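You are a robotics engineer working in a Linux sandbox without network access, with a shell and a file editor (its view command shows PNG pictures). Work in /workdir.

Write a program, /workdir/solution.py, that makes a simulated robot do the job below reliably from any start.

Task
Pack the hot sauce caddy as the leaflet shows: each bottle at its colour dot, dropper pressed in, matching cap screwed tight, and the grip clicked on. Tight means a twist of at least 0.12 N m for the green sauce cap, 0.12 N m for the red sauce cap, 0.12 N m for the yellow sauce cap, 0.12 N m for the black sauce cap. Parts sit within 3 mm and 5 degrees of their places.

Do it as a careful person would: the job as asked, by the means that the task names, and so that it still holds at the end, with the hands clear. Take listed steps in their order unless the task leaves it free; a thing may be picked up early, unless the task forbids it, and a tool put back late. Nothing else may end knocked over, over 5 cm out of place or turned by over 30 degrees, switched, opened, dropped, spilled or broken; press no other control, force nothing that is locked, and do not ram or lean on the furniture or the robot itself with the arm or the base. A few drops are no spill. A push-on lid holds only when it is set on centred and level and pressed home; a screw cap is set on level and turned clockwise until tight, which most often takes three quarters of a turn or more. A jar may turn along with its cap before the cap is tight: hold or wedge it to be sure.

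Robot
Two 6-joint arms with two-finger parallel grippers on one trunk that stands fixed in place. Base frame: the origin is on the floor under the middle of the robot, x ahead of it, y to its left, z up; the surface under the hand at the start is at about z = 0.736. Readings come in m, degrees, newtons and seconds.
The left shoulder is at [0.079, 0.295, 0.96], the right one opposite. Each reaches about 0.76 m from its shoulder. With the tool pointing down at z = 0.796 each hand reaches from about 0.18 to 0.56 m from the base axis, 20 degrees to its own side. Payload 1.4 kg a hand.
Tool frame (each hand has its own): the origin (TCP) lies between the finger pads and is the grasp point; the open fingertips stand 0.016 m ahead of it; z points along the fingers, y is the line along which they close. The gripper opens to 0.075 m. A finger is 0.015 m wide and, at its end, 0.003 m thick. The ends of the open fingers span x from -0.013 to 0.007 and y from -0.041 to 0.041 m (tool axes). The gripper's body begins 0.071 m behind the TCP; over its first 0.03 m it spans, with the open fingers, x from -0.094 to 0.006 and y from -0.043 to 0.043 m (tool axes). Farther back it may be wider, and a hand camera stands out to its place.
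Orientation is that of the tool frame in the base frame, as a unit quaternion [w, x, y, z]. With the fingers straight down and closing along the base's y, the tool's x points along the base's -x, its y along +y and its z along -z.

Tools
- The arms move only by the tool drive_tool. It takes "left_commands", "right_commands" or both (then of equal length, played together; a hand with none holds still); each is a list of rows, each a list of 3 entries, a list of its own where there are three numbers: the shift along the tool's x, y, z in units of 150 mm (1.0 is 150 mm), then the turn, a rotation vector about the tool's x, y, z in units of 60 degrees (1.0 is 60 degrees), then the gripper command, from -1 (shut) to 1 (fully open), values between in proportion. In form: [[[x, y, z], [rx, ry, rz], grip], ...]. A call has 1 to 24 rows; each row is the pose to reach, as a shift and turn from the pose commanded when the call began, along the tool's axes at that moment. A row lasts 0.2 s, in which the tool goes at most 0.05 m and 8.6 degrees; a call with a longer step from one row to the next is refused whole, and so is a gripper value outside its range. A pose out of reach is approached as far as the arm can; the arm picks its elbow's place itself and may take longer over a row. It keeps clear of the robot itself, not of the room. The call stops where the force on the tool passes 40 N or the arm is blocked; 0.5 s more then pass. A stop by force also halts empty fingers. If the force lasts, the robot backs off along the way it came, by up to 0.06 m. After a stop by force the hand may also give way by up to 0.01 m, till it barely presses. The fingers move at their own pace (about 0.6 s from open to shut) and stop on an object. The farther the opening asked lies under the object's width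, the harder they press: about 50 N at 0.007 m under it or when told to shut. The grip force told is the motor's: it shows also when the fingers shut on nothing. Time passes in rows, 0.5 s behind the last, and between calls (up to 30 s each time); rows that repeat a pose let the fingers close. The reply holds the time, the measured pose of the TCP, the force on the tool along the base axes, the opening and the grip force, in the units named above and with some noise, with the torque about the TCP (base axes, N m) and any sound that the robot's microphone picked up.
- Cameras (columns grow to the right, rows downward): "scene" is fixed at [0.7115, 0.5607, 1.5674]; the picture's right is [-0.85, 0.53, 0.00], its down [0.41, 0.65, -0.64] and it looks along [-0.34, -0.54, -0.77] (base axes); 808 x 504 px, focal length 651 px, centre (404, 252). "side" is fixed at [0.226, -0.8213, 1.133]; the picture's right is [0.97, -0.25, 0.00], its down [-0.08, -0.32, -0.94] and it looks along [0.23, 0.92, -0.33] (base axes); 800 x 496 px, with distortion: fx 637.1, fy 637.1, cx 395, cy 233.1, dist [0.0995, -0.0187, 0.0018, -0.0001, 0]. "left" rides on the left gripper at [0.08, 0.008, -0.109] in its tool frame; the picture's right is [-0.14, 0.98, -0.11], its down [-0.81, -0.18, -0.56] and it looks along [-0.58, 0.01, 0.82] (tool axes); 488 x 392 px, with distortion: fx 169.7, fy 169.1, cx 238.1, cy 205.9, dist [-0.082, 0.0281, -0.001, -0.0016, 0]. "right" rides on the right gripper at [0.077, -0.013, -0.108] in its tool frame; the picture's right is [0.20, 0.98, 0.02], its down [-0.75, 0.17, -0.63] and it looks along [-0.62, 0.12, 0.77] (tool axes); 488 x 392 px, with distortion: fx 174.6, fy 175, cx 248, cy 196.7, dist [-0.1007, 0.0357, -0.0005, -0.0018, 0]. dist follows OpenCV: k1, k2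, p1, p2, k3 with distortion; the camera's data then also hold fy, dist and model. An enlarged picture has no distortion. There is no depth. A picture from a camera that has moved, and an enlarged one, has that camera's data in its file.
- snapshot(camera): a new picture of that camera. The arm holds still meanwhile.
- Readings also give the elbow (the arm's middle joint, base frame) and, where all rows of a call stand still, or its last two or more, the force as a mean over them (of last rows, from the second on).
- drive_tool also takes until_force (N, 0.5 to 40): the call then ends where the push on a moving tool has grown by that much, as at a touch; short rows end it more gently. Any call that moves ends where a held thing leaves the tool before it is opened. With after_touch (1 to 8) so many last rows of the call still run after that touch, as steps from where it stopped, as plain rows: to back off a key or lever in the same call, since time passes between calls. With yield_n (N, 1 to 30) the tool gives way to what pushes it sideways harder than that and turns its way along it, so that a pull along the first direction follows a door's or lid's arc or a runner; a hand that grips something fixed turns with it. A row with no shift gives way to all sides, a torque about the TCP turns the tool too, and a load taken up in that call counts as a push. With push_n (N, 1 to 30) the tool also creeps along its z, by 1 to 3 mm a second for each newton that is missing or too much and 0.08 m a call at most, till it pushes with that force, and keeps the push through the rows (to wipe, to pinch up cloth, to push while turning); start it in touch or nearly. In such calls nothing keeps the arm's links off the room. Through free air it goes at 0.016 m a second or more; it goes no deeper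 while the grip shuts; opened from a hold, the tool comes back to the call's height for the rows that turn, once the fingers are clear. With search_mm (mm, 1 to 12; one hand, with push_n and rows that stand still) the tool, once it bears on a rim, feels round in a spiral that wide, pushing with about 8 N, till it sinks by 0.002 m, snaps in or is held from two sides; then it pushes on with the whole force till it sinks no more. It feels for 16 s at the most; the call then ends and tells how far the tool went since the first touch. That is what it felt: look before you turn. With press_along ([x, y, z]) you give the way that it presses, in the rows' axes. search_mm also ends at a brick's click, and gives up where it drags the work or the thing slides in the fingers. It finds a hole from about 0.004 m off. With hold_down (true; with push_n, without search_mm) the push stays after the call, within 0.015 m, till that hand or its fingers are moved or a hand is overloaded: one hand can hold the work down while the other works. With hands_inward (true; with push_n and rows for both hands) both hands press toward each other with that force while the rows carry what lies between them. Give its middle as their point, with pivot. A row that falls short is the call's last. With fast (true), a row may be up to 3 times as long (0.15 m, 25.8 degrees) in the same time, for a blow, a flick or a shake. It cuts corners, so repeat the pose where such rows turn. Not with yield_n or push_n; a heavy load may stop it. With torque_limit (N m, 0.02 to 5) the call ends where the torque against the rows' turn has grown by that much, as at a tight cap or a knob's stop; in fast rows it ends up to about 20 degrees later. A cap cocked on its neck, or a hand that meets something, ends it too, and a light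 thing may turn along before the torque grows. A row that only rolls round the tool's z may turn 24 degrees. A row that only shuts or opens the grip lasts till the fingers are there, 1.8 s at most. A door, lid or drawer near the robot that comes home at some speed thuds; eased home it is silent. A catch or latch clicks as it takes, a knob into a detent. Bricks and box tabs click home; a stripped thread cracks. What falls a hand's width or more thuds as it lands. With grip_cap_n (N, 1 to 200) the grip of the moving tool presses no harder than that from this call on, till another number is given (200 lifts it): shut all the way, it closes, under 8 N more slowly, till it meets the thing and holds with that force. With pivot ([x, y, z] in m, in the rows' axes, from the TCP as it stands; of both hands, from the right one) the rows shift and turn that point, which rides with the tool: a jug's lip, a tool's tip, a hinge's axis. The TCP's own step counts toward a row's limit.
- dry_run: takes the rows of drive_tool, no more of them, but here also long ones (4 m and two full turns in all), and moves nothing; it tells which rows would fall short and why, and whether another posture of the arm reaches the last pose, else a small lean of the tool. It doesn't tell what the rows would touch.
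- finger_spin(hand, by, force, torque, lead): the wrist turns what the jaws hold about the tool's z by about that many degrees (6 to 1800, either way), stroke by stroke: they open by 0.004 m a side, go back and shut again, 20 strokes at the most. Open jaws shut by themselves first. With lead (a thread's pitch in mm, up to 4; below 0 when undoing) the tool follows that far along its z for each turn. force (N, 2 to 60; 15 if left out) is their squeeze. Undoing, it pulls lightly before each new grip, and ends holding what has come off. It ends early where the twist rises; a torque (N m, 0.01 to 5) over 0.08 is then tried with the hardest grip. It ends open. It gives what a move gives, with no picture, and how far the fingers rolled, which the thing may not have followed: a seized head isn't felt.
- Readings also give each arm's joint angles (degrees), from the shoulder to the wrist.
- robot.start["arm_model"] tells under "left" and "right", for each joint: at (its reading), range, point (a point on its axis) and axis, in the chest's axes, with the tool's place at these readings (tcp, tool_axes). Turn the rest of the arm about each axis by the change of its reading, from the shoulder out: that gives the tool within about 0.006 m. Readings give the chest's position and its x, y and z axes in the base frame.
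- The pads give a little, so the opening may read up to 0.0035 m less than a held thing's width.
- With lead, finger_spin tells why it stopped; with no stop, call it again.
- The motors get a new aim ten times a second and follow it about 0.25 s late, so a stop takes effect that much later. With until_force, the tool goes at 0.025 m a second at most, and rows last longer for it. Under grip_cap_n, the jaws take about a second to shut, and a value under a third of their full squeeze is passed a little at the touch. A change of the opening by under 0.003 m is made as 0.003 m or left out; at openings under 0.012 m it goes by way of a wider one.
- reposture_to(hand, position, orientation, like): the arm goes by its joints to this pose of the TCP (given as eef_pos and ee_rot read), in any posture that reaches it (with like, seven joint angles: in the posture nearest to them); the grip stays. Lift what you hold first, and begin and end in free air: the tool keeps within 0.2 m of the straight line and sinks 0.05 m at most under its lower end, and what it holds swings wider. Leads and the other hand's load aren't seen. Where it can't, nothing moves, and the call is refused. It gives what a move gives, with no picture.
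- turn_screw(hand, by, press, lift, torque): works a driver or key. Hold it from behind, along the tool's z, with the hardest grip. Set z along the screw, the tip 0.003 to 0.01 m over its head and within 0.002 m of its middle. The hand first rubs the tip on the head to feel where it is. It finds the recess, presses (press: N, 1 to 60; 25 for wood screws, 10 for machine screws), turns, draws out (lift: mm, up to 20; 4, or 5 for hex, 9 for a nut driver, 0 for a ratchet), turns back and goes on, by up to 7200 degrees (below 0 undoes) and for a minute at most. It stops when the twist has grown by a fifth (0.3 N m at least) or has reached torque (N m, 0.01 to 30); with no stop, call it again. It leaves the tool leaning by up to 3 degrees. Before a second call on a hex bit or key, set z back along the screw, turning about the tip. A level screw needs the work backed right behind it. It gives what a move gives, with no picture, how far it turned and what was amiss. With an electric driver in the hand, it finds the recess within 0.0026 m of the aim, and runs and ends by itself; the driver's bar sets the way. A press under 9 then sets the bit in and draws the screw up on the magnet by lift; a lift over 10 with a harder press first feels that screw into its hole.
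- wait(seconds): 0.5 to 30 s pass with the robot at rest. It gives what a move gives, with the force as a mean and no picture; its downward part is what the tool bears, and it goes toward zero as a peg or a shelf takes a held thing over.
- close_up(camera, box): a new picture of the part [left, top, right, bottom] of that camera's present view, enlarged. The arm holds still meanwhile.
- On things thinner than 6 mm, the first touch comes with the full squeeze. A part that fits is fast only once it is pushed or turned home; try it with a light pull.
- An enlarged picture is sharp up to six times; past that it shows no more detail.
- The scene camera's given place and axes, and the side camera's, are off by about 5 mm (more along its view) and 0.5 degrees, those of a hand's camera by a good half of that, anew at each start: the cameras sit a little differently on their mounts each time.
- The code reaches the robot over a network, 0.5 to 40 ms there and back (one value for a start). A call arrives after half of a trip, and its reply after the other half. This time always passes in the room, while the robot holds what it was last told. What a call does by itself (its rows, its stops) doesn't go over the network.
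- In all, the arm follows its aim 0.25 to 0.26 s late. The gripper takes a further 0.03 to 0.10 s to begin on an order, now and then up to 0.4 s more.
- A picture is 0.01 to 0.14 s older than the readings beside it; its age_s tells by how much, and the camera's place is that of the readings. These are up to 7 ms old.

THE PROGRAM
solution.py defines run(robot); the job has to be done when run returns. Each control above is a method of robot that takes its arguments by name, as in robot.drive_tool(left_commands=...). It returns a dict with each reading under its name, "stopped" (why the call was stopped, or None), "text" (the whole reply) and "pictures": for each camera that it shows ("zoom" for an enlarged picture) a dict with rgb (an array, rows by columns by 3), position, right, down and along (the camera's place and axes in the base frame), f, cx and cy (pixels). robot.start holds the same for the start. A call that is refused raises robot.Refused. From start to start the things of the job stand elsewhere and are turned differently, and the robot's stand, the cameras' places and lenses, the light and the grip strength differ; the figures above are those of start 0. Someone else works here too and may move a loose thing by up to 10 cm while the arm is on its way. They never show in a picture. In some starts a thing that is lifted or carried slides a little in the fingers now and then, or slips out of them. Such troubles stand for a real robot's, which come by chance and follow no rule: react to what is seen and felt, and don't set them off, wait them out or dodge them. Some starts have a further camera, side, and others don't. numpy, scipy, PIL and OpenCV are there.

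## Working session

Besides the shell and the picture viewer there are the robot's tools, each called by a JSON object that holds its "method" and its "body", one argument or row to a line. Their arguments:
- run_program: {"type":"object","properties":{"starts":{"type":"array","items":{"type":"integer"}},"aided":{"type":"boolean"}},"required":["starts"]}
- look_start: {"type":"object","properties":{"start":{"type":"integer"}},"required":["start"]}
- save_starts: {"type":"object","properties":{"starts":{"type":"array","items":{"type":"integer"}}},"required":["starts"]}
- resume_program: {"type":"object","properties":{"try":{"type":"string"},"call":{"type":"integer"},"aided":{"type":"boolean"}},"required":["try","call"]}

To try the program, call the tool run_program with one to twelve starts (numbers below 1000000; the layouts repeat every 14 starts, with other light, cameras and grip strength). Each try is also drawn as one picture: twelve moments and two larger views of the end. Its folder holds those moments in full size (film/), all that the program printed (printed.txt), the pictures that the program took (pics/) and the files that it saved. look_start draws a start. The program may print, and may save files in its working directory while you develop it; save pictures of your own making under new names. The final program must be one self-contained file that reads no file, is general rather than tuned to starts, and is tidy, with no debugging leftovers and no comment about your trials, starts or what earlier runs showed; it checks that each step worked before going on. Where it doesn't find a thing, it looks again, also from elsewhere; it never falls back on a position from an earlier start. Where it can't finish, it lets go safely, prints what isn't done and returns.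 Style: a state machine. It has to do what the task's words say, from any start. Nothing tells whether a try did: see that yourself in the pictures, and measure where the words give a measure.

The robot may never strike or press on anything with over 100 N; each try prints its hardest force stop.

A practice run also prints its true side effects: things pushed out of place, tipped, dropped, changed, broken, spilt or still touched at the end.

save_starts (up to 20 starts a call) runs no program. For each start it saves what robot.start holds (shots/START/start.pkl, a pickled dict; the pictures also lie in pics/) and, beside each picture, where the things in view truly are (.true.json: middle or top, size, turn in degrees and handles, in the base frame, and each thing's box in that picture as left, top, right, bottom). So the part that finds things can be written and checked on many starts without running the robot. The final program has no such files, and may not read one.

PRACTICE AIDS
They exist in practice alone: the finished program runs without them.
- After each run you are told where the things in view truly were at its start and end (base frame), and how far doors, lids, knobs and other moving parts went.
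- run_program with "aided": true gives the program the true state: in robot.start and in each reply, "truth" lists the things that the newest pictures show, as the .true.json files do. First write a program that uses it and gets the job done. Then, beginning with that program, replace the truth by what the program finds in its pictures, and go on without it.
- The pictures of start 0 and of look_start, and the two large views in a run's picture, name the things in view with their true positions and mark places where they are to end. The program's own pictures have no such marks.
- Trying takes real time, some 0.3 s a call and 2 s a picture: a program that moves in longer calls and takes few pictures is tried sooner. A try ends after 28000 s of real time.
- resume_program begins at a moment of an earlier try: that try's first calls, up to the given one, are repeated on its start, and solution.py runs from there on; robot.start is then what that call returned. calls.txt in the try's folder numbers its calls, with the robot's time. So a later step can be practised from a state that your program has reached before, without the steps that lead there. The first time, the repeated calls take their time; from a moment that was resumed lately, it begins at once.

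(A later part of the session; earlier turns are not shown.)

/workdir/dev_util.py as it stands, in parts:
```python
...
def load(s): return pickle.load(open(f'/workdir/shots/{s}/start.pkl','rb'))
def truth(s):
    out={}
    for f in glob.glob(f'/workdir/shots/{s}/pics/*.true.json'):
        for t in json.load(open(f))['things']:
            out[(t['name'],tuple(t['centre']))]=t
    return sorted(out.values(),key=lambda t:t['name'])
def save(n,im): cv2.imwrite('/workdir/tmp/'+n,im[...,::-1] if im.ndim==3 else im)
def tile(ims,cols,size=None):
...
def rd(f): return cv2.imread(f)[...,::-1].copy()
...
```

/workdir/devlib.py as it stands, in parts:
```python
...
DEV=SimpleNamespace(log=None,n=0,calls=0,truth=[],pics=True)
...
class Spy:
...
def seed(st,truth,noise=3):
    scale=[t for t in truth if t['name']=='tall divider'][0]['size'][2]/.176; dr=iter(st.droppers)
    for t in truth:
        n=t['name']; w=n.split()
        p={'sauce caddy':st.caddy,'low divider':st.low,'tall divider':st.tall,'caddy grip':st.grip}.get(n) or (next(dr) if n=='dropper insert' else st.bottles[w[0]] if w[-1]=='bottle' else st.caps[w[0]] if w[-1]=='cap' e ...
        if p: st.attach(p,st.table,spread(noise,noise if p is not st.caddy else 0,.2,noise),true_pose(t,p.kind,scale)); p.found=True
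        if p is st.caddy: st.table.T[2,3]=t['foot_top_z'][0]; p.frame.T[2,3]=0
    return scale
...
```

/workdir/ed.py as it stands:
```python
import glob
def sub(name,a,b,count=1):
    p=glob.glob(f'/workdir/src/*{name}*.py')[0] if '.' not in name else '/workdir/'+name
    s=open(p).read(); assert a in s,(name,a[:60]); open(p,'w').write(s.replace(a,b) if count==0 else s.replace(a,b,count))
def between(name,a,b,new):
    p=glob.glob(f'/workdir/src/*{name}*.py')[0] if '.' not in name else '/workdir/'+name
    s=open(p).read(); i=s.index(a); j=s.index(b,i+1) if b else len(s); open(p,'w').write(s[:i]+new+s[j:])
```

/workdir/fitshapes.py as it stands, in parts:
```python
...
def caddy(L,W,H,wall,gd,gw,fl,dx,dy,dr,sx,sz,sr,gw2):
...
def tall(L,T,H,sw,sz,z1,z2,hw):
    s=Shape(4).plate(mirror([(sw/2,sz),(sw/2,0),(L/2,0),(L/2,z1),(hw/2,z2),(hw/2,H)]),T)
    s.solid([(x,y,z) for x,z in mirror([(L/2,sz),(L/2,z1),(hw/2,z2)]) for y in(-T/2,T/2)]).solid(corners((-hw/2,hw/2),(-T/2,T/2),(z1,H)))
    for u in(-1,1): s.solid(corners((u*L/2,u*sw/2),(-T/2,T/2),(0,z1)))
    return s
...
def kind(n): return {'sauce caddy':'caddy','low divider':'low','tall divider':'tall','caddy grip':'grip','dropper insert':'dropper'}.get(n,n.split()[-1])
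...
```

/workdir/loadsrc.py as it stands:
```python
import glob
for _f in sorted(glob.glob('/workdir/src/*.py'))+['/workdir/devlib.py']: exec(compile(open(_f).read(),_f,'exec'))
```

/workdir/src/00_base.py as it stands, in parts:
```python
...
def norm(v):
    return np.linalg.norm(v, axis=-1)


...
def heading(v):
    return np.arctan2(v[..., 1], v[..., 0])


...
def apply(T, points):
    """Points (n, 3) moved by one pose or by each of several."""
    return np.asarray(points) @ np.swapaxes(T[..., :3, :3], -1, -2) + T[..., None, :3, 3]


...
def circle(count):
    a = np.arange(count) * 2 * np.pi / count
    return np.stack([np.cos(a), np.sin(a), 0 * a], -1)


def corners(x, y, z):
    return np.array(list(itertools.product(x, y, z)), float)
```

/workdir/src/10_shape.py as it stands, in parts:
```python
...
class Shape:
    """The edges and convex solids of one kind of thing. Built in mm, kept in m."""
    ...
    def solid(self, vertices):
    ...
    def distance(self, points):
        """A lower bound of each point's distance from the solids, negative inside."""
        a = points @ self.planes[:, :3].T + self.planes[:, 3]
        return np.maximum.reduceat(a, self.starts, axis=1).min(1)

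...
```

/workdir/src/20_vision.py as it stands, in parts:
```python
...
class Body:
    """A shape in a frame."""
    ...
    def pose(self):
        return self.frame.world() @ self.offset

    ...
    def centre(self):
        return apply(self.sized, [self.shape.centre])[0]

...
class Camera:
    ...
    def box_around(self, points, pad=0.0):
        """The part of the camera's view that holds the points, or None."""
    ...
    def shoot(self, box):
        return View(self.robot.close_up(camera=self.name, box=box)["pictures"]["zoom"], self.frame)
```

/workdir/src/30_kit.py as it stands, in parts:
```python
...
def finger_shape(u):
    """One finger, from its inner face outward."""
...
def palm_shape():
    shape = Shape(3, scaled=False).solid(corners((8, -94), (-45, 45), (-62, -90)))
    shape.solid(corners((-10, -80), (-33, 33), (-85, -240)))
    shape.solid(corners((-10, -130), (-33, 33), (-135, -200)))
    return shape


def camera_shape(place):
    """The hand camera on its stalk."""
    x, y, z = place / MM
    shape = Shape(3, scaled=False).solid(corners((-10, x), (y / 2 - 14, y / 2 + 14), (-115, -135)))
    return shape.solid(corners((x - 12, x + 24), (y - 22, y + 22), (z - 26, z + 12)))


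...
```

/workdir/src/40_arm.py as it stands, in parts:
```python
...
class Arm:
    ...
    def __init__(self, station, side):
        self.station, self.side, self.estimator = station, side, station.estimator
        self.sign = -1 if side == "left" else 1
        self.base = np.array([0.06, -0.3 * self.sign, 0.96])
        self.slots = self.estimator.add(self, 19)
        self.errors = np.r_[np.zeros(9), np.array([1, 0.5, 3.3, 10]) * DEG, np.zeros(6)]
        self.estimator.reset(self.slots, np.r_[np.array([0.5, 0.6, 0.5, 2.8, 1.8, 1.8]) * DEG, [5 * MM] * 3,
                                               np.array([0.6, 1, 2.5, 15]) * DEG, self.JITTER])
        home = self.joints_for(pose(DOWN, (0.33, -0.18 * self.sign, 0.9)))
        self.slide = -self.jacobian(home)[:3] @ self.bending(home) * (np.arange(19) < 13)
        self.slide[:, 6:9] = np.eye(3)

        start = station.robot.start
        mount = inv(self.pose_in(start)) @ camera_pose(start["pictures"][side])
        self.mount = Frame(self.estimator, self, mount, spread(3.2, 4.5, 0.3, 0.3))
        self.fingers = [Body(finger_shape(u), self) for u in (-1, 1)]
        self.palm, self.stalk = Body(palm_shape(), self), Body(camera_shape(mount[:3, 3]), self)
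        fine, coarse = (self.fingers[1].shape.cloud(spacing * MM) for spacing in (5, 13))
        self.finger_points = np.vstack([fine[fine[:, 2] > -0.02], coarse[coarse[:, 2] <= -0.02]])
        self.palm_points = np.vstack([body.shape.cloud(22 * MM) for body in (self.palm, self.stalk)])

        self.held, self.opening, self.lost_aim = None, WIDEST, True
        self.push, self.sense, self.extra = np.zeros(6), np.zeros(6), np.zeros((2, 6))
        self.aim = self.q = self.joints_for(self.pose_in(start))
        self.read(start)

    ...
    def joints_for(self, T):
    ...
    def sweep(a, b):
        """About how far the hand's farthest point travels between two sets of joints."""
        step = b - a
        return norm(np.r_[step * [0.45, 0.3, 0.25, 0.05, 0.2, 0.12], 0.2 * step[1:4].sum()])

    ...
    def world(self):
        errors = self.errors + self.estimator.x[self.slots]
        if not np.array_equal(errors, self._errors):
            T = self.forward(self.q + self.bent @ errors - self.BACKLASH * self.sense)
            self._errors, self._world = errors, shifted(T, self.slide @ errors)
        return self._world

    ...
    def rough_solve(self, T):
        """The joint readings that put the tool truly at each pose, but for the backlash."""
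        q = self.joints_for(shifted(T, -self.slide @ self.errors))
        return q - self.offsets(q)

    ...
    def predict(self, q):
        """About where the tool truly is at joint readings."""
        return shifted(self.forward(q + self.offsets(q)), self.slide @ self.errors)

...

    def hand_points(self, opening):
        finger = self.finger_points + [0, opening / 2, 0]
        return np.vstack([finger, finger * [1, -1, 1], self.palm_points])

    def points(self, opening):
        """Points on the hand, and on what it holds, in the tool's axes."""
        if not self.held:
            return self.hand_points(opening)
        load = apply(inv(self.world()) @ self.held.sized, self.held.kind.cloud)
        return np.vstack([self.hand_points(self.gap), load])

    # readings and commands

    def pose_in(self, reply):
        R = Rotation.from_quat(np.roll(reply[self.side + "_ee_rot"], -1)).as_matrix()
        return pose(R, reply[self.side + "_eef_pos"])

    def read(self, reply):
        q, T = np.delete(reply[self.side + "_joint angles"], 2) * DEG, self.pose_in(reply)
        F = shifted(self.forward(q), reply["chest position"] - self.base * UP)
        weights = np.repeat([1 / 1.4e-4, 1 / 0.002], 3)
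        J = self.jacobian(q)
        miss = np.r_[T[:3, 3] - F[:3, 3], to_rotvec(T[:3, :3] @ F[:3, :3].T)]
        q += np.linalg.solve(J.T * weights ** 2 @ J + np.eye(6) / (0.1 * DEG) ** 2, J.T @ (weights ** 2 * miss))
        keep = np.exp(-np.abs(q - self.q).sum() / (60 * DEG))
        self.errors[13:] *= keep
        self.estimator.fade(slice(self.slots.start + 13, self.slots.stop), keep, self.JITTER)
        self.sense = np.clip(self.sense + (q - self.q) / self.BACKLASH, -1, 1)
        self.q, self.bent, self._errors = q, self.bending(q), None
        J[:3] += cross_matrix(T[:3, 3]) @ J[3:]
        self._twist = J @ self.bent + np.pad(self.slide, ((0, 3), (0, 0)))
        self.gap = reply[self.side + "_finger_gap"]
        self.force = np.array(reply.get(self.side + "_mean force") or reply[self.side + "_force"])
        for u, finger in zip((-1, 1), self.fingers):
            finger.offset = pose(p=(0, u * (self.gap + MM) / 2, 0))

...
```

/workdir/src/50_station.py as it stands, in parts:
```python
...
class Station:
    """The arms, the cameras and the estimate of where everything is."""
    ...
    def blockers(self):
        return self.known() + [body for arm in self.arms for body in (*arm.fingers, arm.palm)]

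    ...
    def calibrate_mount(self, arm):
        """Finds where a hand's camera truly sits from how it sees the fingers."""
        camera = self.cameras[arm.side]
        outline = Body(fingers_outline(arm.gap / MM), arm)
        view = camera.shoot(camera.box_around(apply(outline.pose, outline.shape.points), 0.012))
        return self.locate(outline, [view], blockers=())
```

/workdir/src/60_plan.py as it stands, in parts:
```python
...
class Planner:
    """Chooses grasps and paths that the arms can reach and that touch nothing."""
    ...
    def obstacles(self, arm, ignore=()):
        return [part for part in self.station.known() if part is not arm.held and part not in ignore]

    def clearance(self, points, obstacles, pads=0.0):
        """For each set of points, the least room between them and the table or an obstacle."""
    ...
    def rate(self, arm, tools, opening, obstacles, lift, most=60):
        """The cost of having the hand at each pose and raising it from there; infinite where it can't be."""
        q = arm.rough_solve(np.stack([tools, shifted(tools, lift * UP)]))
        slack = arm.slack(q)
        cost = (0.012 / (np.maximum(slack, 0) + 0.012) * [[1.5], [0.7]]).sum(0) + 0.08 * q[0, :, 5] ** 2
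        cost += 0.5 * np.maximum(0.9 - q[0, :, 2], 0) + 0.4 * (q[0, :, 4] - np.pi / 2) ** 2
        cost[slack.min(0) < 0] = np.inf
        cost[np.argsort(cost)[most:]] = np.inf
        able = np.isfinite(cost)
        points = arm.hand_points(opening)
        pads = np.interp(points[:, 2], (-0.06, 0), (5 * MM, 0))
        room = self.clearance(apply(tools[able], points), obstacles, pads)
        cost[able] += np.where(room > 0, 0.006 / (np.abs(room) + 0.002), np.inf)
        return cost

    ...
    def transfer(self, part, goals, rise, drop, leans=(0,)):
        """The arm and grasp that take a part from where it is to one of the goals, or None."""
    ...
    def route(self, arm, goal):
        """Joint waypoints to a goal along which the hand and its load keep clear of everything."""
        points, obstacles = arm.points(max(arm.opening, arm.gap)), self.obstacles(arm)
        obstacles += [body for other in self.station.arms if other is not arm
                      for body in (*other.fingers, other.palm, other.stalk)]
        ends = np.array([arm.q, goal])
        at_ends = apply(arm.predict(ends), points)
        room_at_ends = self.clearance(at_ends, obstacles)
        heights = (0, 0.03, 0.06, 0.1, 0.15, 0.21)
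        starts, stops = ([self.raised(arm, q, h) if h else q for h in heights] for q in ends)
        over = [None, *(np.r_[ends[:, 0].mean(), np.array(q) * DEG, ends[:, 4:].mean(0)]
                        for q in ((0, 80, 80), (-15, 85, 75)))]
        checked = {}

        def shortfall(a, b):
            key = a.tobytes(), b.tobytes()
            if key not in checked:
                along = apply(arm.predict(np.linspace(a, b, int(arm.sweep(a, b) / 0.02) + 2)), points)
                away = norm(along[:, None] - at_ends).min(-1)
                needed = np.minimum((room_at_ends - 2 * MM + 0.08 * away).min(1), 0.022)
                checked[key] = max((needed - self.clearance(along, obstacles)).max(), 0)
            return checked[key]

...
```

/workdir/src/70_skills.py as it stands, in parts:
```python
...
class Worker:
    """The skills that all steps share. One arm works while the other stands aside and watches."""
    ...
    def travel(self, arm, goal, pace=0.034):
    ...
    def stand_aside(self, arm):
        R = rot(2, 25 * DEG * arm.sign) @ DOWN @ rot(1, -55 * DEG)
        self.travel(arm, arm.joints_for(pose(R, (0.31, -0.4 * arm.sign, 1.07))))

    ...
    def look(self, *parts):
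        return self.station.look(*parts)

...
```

```bash
cd /workdir && ls runs/017_start11/pics | sed -n 1,400p | tr '\n' ' ' | cut -c1-1500; sed -n 90,106p runs/017_start11/calls.txt | cut -c1-160; python3 - <<'E'
from dev_util import *
ims=[rd('runs/017_start11/film/'+f) for f in ('05_52s.png','06_58s.png','07_69s.png','11_98s.png')]
print(ims[0].shape)
save('a.png',tile([cv2.resize(i[20:480,200:660],None,fx=1.5,fy=1.5,interpolation=cv2.INTER_CUBIC) for i in ims],2))
E
```

```text
000_left.json 000_left.png 000_right.json 000_right.png 000_scene.json 000_scene.png 000_side.json 000_side.png 004_zoom.json 004_zoom.png 007_zoom.json 007_zoom.png 008_zoom.json 008_zoom.png 009_zoom.json 009_zoom.png 010_zoom.json 010_zoom.png 011_zoom.json 011_zoom.png 013_zoom.json 013_zoom.png 014_zoom.json 014_zoom.png 015_zoom.json 015_zoom.png 016_zoom.json 016_zoom.png 017_zoom.json 017_zoom.png 018_zoom.json 018_zoom.png 019_zoom.json 019_zoom.png 020_zoom.json 020_zoom.png 021_zoom.json 021_zoom.png 022_zoom.json 022_zoom.png 023_zoom.json 023_zoom.png 024_zoom.json 024_zoom.png 025_zoom.json 025_zoom.png 026_zoom.json 026_zoom.png 027_zoom.json 027_zoom.png 028_zoom.json 028_zoom.png 029_zoom.json 029_zoom.png 030_zoom.json 030_zoom.png 031_zoom.json 031_zoom.png 032_zoom.json 032_zoom.png 033_zoom.json 033_zoom.png 034_zoom.json 034_zoom.png 035_zoom.json 035_zoom.png 036_zoom.json 036_zoom.png 037_zoom.json 037_zoom.png 038_zoom.json 038_zoom.png 039_zoom.json 039_zoom.png 040_zoom.json 040_zoom.png 041_zoom.json 041_zoom.png 042_zoom.json 042_zoom.png 043_zoom.json 043_zoom.png 044_zoom.json 044_zoom.png 045_zoom.json 045_zoom.png 046_zoom.json 046_zoom.png 047_zoom.json 047_zoom.png 048_zoom.json 048_zoom.png 049_zoom.json 049_zoom.png 050_zoom.json 050_zoom.png 051_zoom.json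 051_zoom.png 052_zoom.json 052_zoom.png 053_zoom.json 053_zoom.png 054_zoom.json 054_zoom.png 055_zoom.json 055_zoom.png 056_zoom.json 056_zoom.png 060_zoom.json 060_zoom.png 061_zoom.js
90 53.9 s close_up
91 54.0 s close_up
92 56.0 s drive_tool
93 57.8 s drive_tool
94 58.8 s drive_tool
95 59.7 s drive_tool
96 61.2 s drive_tool
97 63.2 s drive_tool
98 63.3 s close_up
99 63.3 s close_up
100 63.3 s close_up
101 63.4 s close_up
102 69.0 s drive_tool
103 71.8 s drive_tool
104 71.8 s close_up
105 71.8 s close_up
106 71.9 s close_up
(400, 640, 3)
```

View /workdir/tmp/a.png

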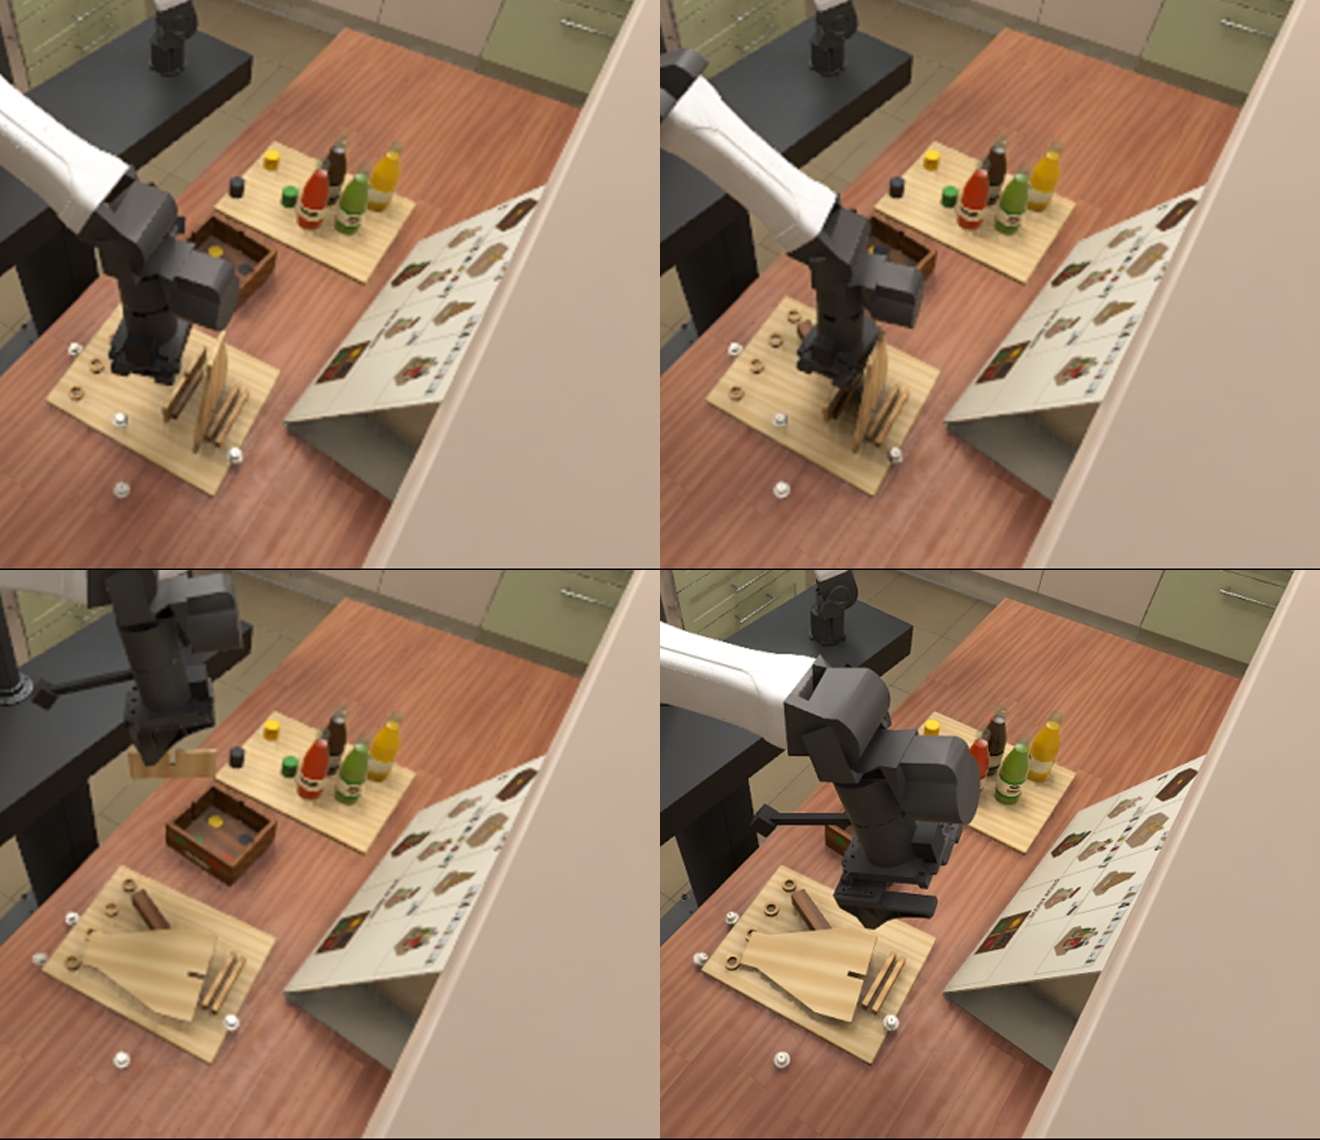

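```bash
cd /workdir && cp solution.py tmp/sol_insert.py && cat > solution.py <<'E'
exec(open('/workdir/loadsrc.py').read())
def run(robot):
    robot=Spy(robot); st=Station(robot); w=Worker(st); sc=seed(st,robot.start['truth'])
    DEV.pics=False
    for a in st.arms:
        a.opening=.04; w.stand_aside(a); st.calibrate_mount(a)
    st.look(st.caddy,st.tall,*st.bottles.values())
    a=st.arms[1]; out=[]
    for roll,op in((0,.02),(90,.02),(90,.075),(-90,0.006)):
        q=a.joints_for(pose(DOWN,(.36,-.2,.93))); q[5]=roll*DEG; a.opening=op
        w.travel(a,q); st.look(st.caddy)
        pts=apply(a.world(),corners((-.15,.11),(-.1,.1),(.02,-.28)))
        for n in('side','scene','left'):
            c=st.cameras[n]; v=c.shoot(c.box_around(pts))
            out.append(dict(rgb=v.rgb,f=v.f,centre=v.centre,cam=v.frame.world(),tool=a.world(),q=a.q,gap=a.gap,mount=a.mount.T))
    pickle.dump(out,open('hand.pkl','wb'))
E
```

```text
(no output)
```

{"method": "run_program", "body": {
  "starts": [0],
  "aided": true
}}

```text
start 0: the program ran to its end; ended at 34 s after 63 calls; force stops 0; side effects: none; picture: runs/018_start0/film.png
truly, at the start (base frame, m): sauce caddy middle [0.558, 0.03, 0.762], turned -17.0 degrees; low divider middle [0.569, -0.2, 0.767], turned 104.0 degrees; tall divider middle [0.617, -0.18, 0.829], turned 103.0 degrees; green sauce bottle middle [0.445, 0.283, 0.811], turned 23.0 degrees; red sauce bottle middle [0.43, 0.204, 0.811], turned 142.0 degrees; yellow sauce bottle middle [0.557, 0.163, 0.811], turned -61.0 degrees; black sauce bottle middle [0.575, 0.261, 0.811], turned 97.0 degrees; caddy grip middle [0.489, -0.159, 0.756], turned -138.0 degrees; dropper insert middle [0.422, -0.325, 0.744], turned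 -19.0 degrees; green sauce cap middle [0.352, 0.278, 0.76], turned -94.0 degrees; dropper insert middle [0.383, -0.286, 0.744], turned -66.0 degrees; red sauce cap middle [0.381, 0.375, 0.75], turned -63.0 degrees; dropper insert middle [0.552, -0.295, 0.753], turned -171.0 degrees; yellow sauce cap middle [0.368, 0.182, 0.76], turned -41.0 degrees; dropper insert middle [0.599, -0.323, 0.744], turned 120.0 degrees; black sauce cap middle [0.338, 0.138, 0.76], turned -128.0 degrees
truly, at the end (base frame, m): sauce caddy middle [0.558, 0.03, 0.762], turned -17.0 degrees; low divider middle [0.569, -0.2, 0.767], turned 104.0 degrees; tall divider middle [0.617, -0.18, 0.829], turned 103.0 degrees; green sauce bottle middle [0.445, 0.283, 0.811], turned 23.0 degrees; red sauce bottle middle [0.43, 0.204, 0.811], turned 142.0 degrees; yellow sauce bottle middle [0.557, 0.163, 0.811], turned -61.0 degrees; black sauce bottle middle [0.575, 0.261, 0.811], turned 97.0 degrees; caddy grip middle [0.489, -0.159, 0.756], turned -138.0 degrees; dropper insert middle [0.422, -0.325, 0.744], turned -19.0 degrees; green sauce cap middle [0.352, 0.278, 0.76], turned -94.0 degrees; dropper insert middle [0.383, -0.286, 0.744], turned -66.0 degrees; red sauce cap middle [0.381, 0.375, 0.75], turned -63.0 degrees; dropper insert middle [0.552, -0.295, 0.753], turned -171.0 degrees; yellow sauce cap middle [0.368, 0.182, 0.76], turned -41.0 degrees; dropper insert middle [0.599, -0.323, 0.744], turned 120.0 degrees; black sauce cap middle [0.338, 0.138, 0.76], turned -128.0 degrees
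```

```bash
cd /workdir && cat > tmp/handov.py <<'E'
exec(open('/workdir/loadsrc.py').read())
from dev_util import tile,save
L=pickle.load(open('runs/018_start0/hand.pkl','rb'))
def solids(sh):
    out=[]
    for a,b in zip(sh.starts,sh.starts[1:]+[len(sh.planes)]):
        P=sh.planes[a:b]; out.append(sh.vertices[(sh.vertices@P[:,:3].T+P[:,3]).max(1)<1e-6])
    return out
ims=[]
for d in L:
    im=(255*(d['rgb']/255)**.55).astype(np.uint8)
    def draw(sh,T,c):
        for v in solids(sh):
            l=apply(inv(d['cam'])@T,v); p=d['f']*l[:,:2]/l[:,2:]+d['centre']
            cv2.polylines(im,[cv2.convexHull((p*16).astype(np.int32))],True,c,1,cv2.LINE_AA,4)
    T=d['tool']; draw(palm_shape(),T,(0,255,0)); draw(camera_shape(d['mount'][:3,3]),T,(255,255,0))
    for u in(-1,1): draw(finger_shape(u),T@pose(p=(0,u*d['gap']/2,0)),(0,255,255))
    if 'wrist_shape' in globals(): draw(wrist_shape(),T@pose(rot(2,-d['q'][5]),(-.044,0,0)),(255,0,255))
    ims.append(im[:, max(0,(im.shape[1]-520)//2):][:,:520])
sel=[int(a) for a in sys.argv[1:]]
save('a.png',tile([ims[i] for i in sel],3))
E
python3 tmp/handov.py 0 1 2 3 4 5 2>&1 | tail -3 || true; PYTHONPATH=. python3 tmp/handov.py 0 1 2 3 4 5
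```

```text
Traceback (most recent call last):
  File "/workdir/tmp/handov.py", line 1, in <module>
    exec(open('/workdir/loadsrc.py').read())
    ~~~~^^^^^^^^^^^^^^^^^^^^^^^^^^^^^^^^^^^^
  File "<string>", line 2, in <module>
  File "/workdir/src/00_base.py", line 8, in <module>
    import cv2
ModuleNotFoundError: No module named 'cv2'
```

View /workdir/tmp/a.png

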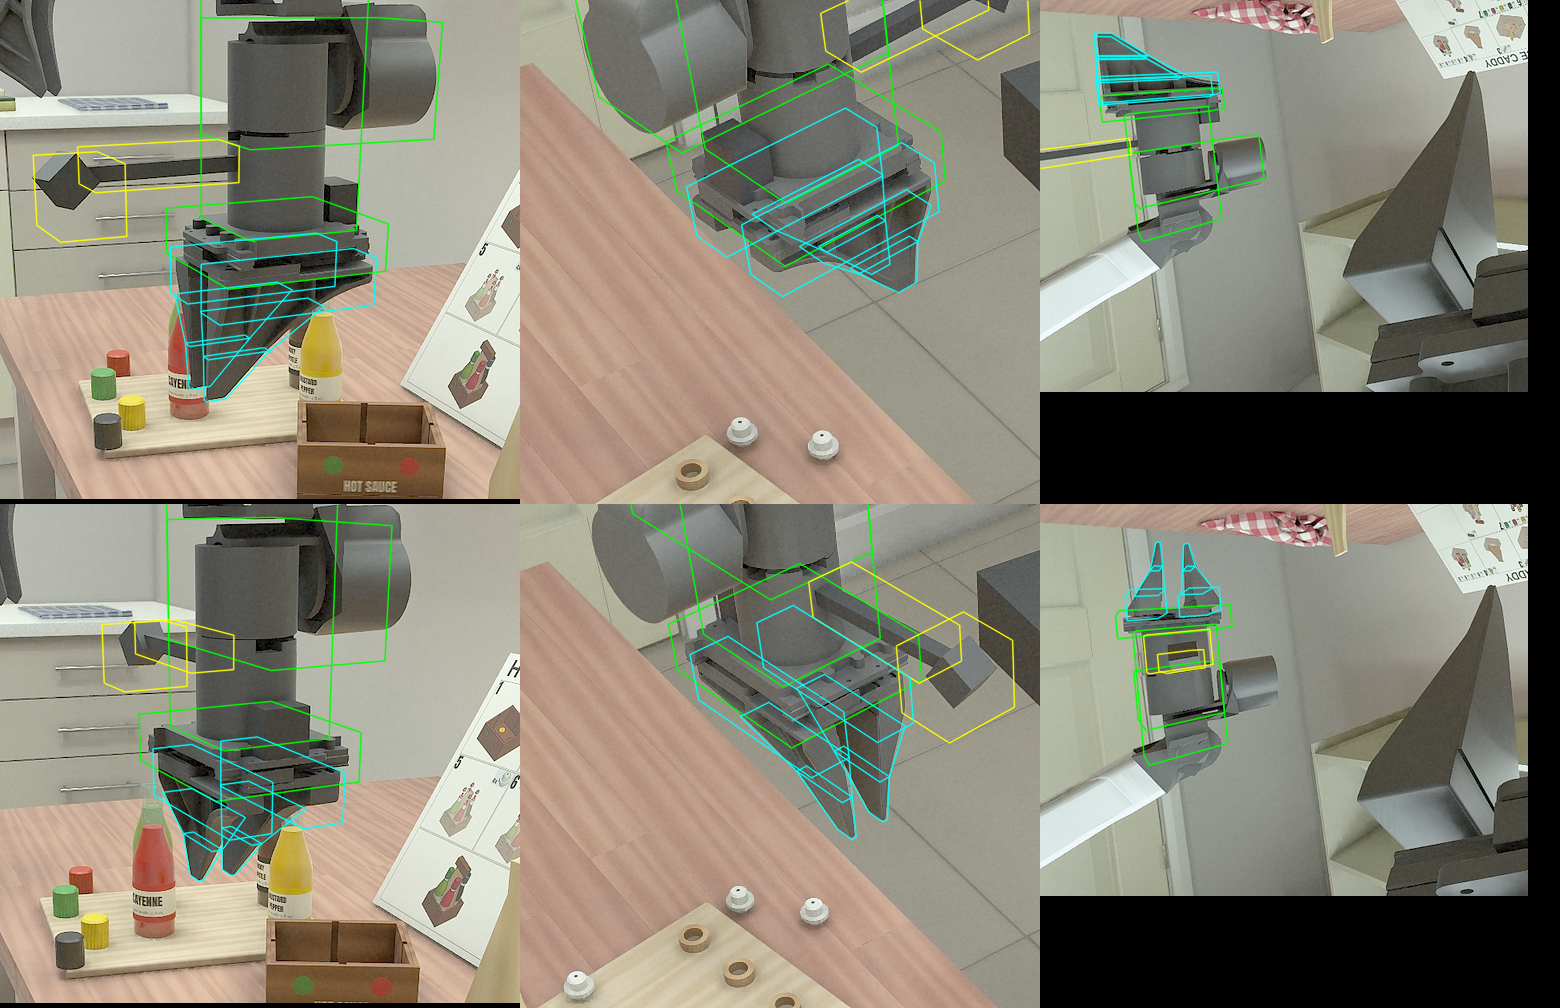

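```bash
cd /workdir && python3 - <<'E'
from ed import *
between('kit','def palm_shape():','# ---------------------------------------------------------------- how each','''def palm_shape():
    shape = Shape(3, scaled=False).solid(corners((7, -94), (-44, 44), (-64, -89)))
    shape.solid(np.vstack([30 * circle(12) + (-44, 0, z) for z in (-85, -215)]))
    return shape.solid(corners((-65, -90), (-16, 16), (-85, -116)))


def wrist_shape():
    """The motors behind the hand, which don't roll with it; about the axis of the roll."""
    shape = Shape(3, scaled=False).solid(corners((-32, 32), (-34, 34), (-205, -275)))
    return shape.solid(np.vstack([33 * circle(12)[:, ::-1] + (x, 0, z) for x in (-25, -84) for z in (-177, -187)]))


def camera_shape(mount):
    """The hand camera on its stalk."""
    box = corners((-13, 13), (-13, 13), (0, -24)) @ mount[:3, :3].T + mount[:3, 3] / MM
    section = corners((0,), (-8, 8), (-8, 8))
    stalk = np.vstack([section + box.mean(0), section + (-40, 0, box.mean(0)[2])])
    return Shape(3, scaled=False).solid(box).solid(stalk)


''')
E
sed -i "s/camera_shape(d\['mount'\]\[:3,3\])/camera_shape(d['mount'])/" tmp/handov.py; which python3; echo $PYTHONPATH; PYTHONPATH=. python3 tmp/handov.py 0 4 5 6 7 8 9 10 11
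```

```text
/bin/python3
  File "/workdir/tmp/handov.py", line 1, in <module>
    exec(open('/workdir/loadsrc.py').read())
    ~~~~^^^^^^^^^^^^^^^^^^^^^^^^^^^^^^^^^^^^
  File "<string>", line 2, in <module>
  File "/workdir/src/00_base.py", line 8, in <module>
    import cv2
ModuleNotFoundError: No module named 'cv2'
```

View /workdir/tmp/a.png

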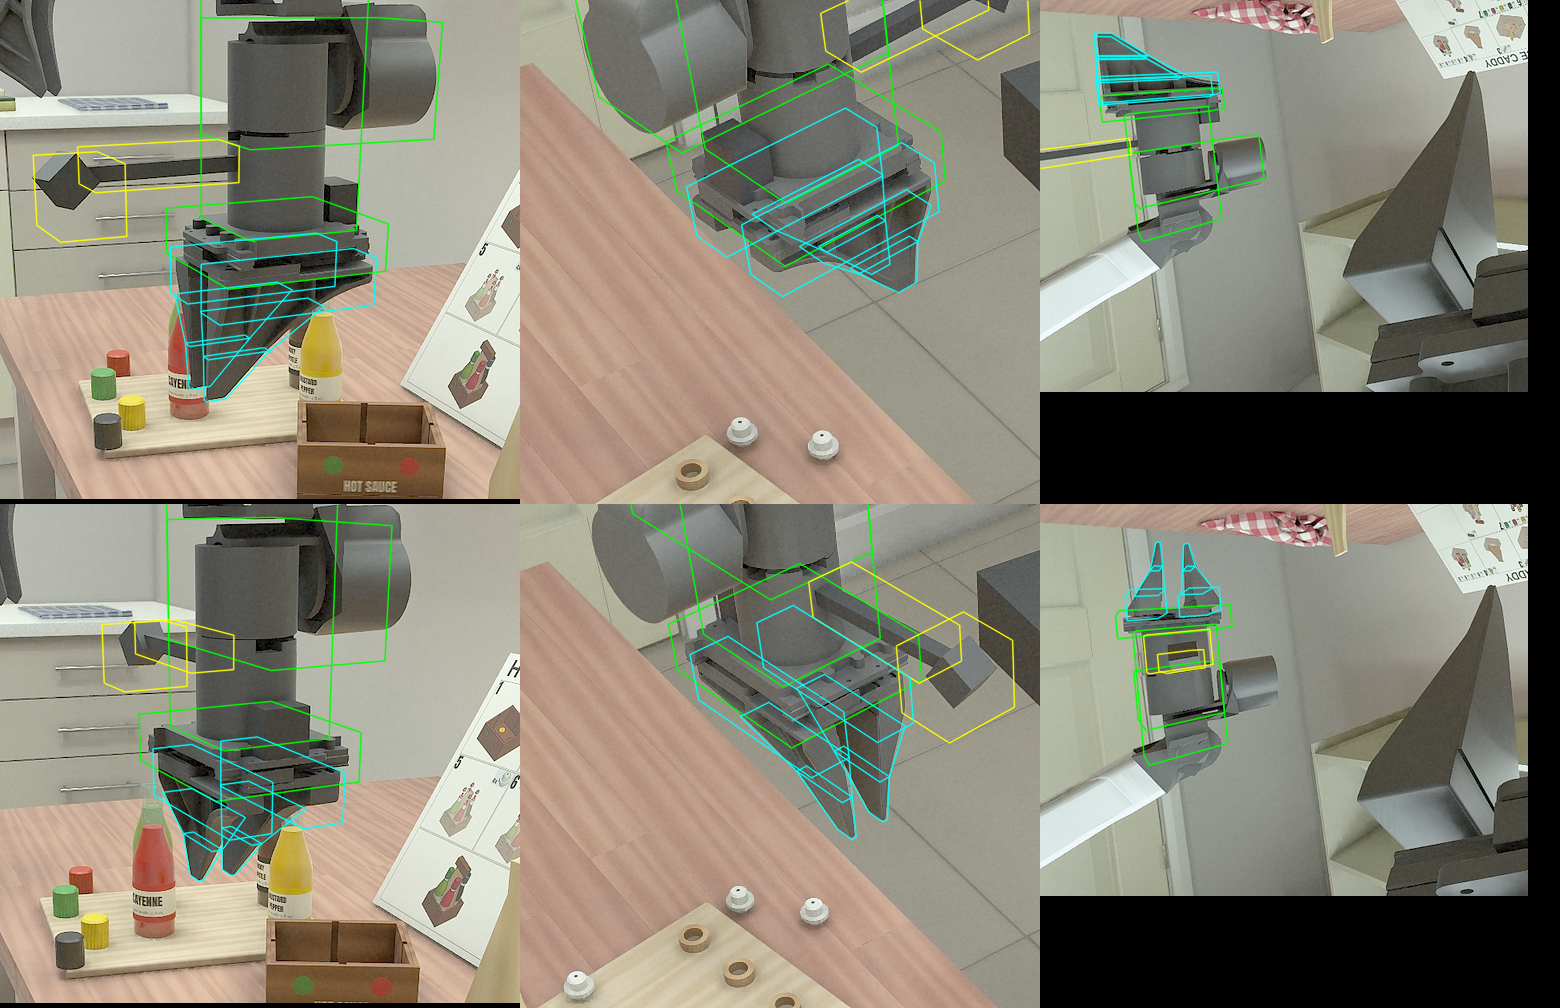

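```bash
cd /workdir && python3 tmp/handov.py 0 4 6 7 8 9
```

```text
(no output)
```

View /workdir/tmp/a.png

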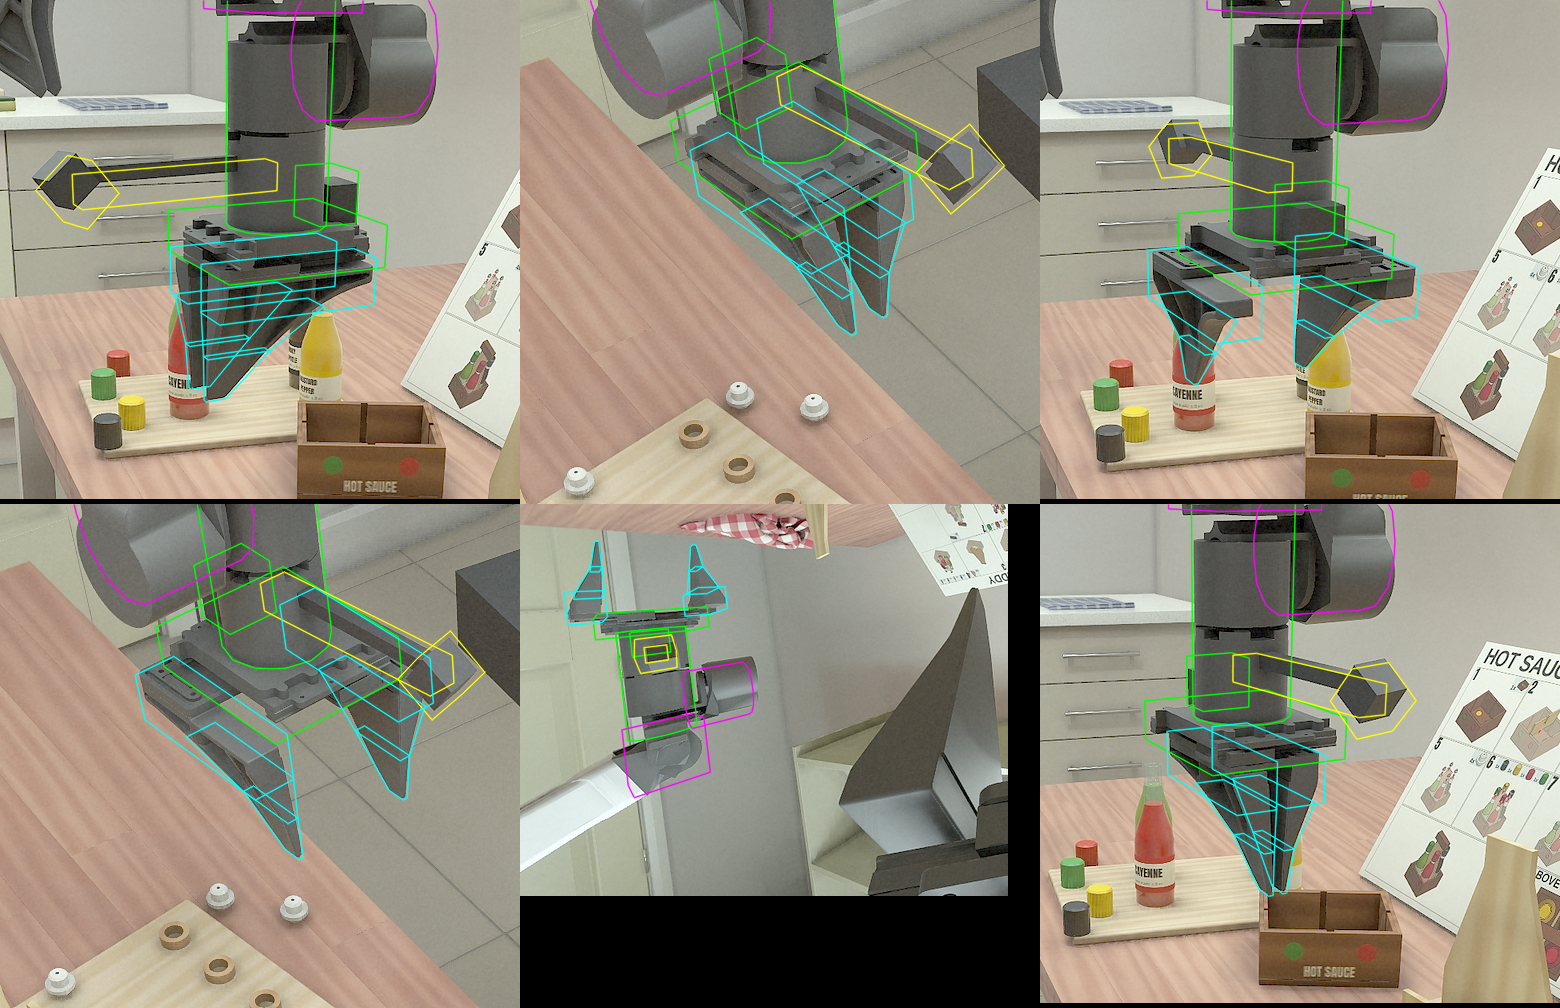

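```bash
cd /workdir && python3 - <<'E'
from ed import *
sub('kit','(-13, 13), (0, -24))','(-13, 13), (-4, -28))')
sub('kit','for x in (-25, -84)','for x in (-25, -88)')
between('arm','        self.palm, self.stalk =','        self.held, self.opening','''        self.palm, self.stalk, self.wrist = (Body(s, self) for s in (palm_shape(), camera_shape(mount), wrist_shape()))
        fine, coarse = (self.fingers[1].shape.cloud(spacing * MM) for spacing in (5, 13))
        self.finger_points = np.vstack([fine[fine[:, 2] > -0.02], coarse[coarse[:, 2] <= -0.02]])
        self.palm_points = np.vstack([body.shape.cloud(18 * MM) for body in (self.palm, self.stalk)])
        self.wrist_points = self.wrist.shape.cloud(24 * MM)

''')
between('arm','    def hand_points(self','    # readings and commands','''    def unrolled(self, q):
        """The wrist's frame in the tool's axes."""
        return pose(rot(2, -self.sign * q[..., 5]), -self.HAND * [1, 0, 0])

    def hand_cloud(self, q, opening):
        """Points on the hand at joint readings."""
        finger, tool = self.finger_points + [0, opening / 2, 0], self.predict(q)
        return np.concatenate([apply(tool, np.vstack([finger, finger * [1, -1, 1], self.palm_points])),
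                               apply(tool @ self.unrolled(q), self.wrist_points)], -2)

    def cloud(self, q):
        """Points on the hand as it is now, and on what it holds, at joint readings."""
        if not self.held:
            return self.hand_cloud(q, max(self.opening, self.gap))
        load = apply(self.predict(q) @ inv(self.world()) @ self.held.sized, self.held.kind.cloud)
        return np.concatenate([self.hand_cloud(q, self.gap), load], -2)

''')
sub('arm','''        for u, finger in zip((-1, 1), self.fingers):
            finger.offset''','''        self.wrist.offset = self.unrolled(q)
        for u, finger in zip((-1, 1), self.fingers):
            finger.offset''')
sub('station','(*arm.fingers, arm.palm)]','(*arm.fingers, arm.palm, arm.wrist)]')
between('plan','        points = arm.hand_points(opening)','        cost[able] +=','''        points = arm.hand_cloud(q[:, able], opening)
        pads = np.interp(norm(points[0, :1] - tools[able][:1, None, :3, 3]), (0.02, 0.07), (0, 4 * MM))
        room = self.clearance(points, obstacles, pads).min(0)
''')
between('plan','        points, obstacles = arm.points(','        ends = np.array','''        obstacles = self.obstacles(arm) + [body for other in self.station.arms if other is not arm
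                                           for body in (*other.fingers, other.palm, other.stalk, other.wrist)]
''')
sub('plan','apply(arm.predict(ends), points)','arm.cloud(ends)')
sub('plan','along = apply(arm.predict(np.linspace(a, b, int(arm.sweep(a, b) / 0.02) + 2)), points)','along = arm.cloud(np.linspace(a, b, int(arm.sweep(a, b) / 0.015) + 2))')
E
cat >> devlib.py <<'E'
def offline(s):
    import dev_util
    st=Station(SimpleNamespace(start=dev_util.load(s))); DEV.truth=dev_util.truth(s); st.estimator.size=seed(st,DEV.truth); return st
E
cat > tmp/lowplan.py <<'E'
exec(open('/workdir/loadsrc.py').read())
for s in range(14):
    st=offline(s); P=Planner(st); E=inv(st.low.pose)@st.tall.pose; sc=st.scale*MM
    st.caddy.frame.T=pose(p=(.39,.02,0)); t=time.time()
    goal=st.caddy.pose@pose(rot(2,np.pi/2),(0,0,FLOOR*sc))
    p=P.transfer(st.low,[goal],.024,.05,(0,-6,6,-12,12))
    if p:
        q=p.arm.rough_solve(st.low.pose@p.hold); room=st.tall.shape.distance(apply(inv(st.tall.sized),p.arm.hand_cloud(q,.022))).min()
    print(s,'%.2f'%st.scale,st.low.centre[:2]/MM,'yaw %.0f'%(heading(st.low.pose[:3,0])/DEG),'tall',E[:2,3]/MM,'%.0f'%(heading(E[:3,0])/DEG),p and (p.arm.side,'%.1f'%p.cost,'x %.0f'%(p.hold[0,3]/MM),'sl %.0f'%(p.grasp.slant/DEG),'lean %.0f'%(p.hold[2,1]/DEG),'room %.0f'%(room/MM),str(q/DEG)),'%.1fs'%(time.time()-t))
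E
python3 tmp/lowplan.py
```

```text
0 0.95 [ 569.0 -200.0] yaw 104 tall [  7.8 -51.4] -1 ('right', '2.6', 'x 17', 'sl 10', 'lean 6', 'room 14', '[11.3 59.4 59.8 53.6 99.7 86.2]') 0.3s
1 0.94 [ 541.0 -249.0] yaw 77 tall [-17.1 -46.0] -1 ('right', '3.1', 'x 17', 'sl 10', 'lean 6', 'room 10', '[  7.1  51.3  72.5  53.2 101.4 109.3]') 0.3s
2 0.94 [ 451.0 -268.0] yaw 75 tall [  0.1 -66.2] -0 ('right', '0.9', 'x -17', 'sl 10', 'lean 0', 'room 21', '[  4.2  34.3 100.1  41.8  80.6 -70.5]') 0.3s
3 0.96 [ 524.0 -172.0] yaw 81 tall [ 14.9 -43.2] 2 ('right', '4.1', 'x -18', 'sl 10', 'lean -12', 'room 12', '[ 17.1  45.4  88.3  30.5  86.5 -62.4]') 0.3s
4 1.07 [ 481.0 -270.0] yaw 89 tall [ -0.7 -75.0] 0 ('right', '1.4', 'x -16', 'sl -10', 'lean 0', 'room 21', '[ 11.5  46.0  85.9  49.9  99.8 -77.3]') 0.3s
5 1.05 [ 516.0 -196.0] yaw 98 tall [  2.8 -51.9] 7 ('right', '3.0', 'x 17', 'sl 0', 'lean 6', 'room 10', '[ 9.6 45.3 82.0 46.1 90.1 91.6]') 0.3s
6 0.95 [ 541.0 -190.0] yaw 82 tall [  6.2 -87.0] -2 ('right', '0.8', 'x -17', 'sl 10', 'lean 0', 'room 25', '[ 12.5  58.1  61.8  56.0  80.6 -69.2]') 0.2s
7 1.01 [ 504.0 -229.0] yaw 94 tall [  0.0 -71.2] -0 ('right', '0.9', 'x -18', 'sl 10', 'lean 0', 'room 24', '[  8.6  45.9  77.7  55.1  80.0 -85.4]') 0.2s
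8 0.99 [ 478.0 -325.0] yaw 84 tall [  0.3 -69.4] -0 ('right', '1.0', 'x -18', 'sl 10', 'lean 0', 'room 18', '[ -4.0  41.3  90.5  47.3  80.0 -88.0]') 0.3s
9 1.06 [ 503.0 -206.0] yaw 73 tall [ -0.3 -74.3] -0 ('right', '0.9', 'x -17', 'sl 0', 'lean 0', 'room 21', '[ 14.8  52.3  72.0  55.1  90.0 -58.2]') 0.2s
10 1.00 [564.0 -69.0] yaw 110 tall [ -0.0 -70.2] 0 ('left', '1.8', 'x 23', 'sl 38', 'lean 0', 'room 23', '[ 31.0  66.5  45.2  36.3  67.1 -32.5]') 0.2s
11 0.99 [ 486.0 -156.0] yaw 101 tall [-14.1 -46.2] 8 ('right', '3.4', 'x 14', 'sl 20', 'lean -6', 'room 7', '[ 18.8  41.1  89.7  39.5  71.1 -79.6]') 0.4s
12 0.93 [ 461.0 -317.0] yaw 73 tall [ -2.4 -81.2] 2 ('right', '0.9', 'x -17', 'sl 10', 'lean 0', 'room 23', '[ -2.8  40.1  98.7  38.2  80.3 -75.6]') 0.2s
13 0.97 [ 494.0 -229.0] yaw 70 tall [  0.3 -68.0] 0 ('right', '0.8', 'x -18', 'sl 10', 'lean 0', 'room 22', '[  8.9  43.7  85.2  45.6  81.3 -60.7]') 0.2s
```

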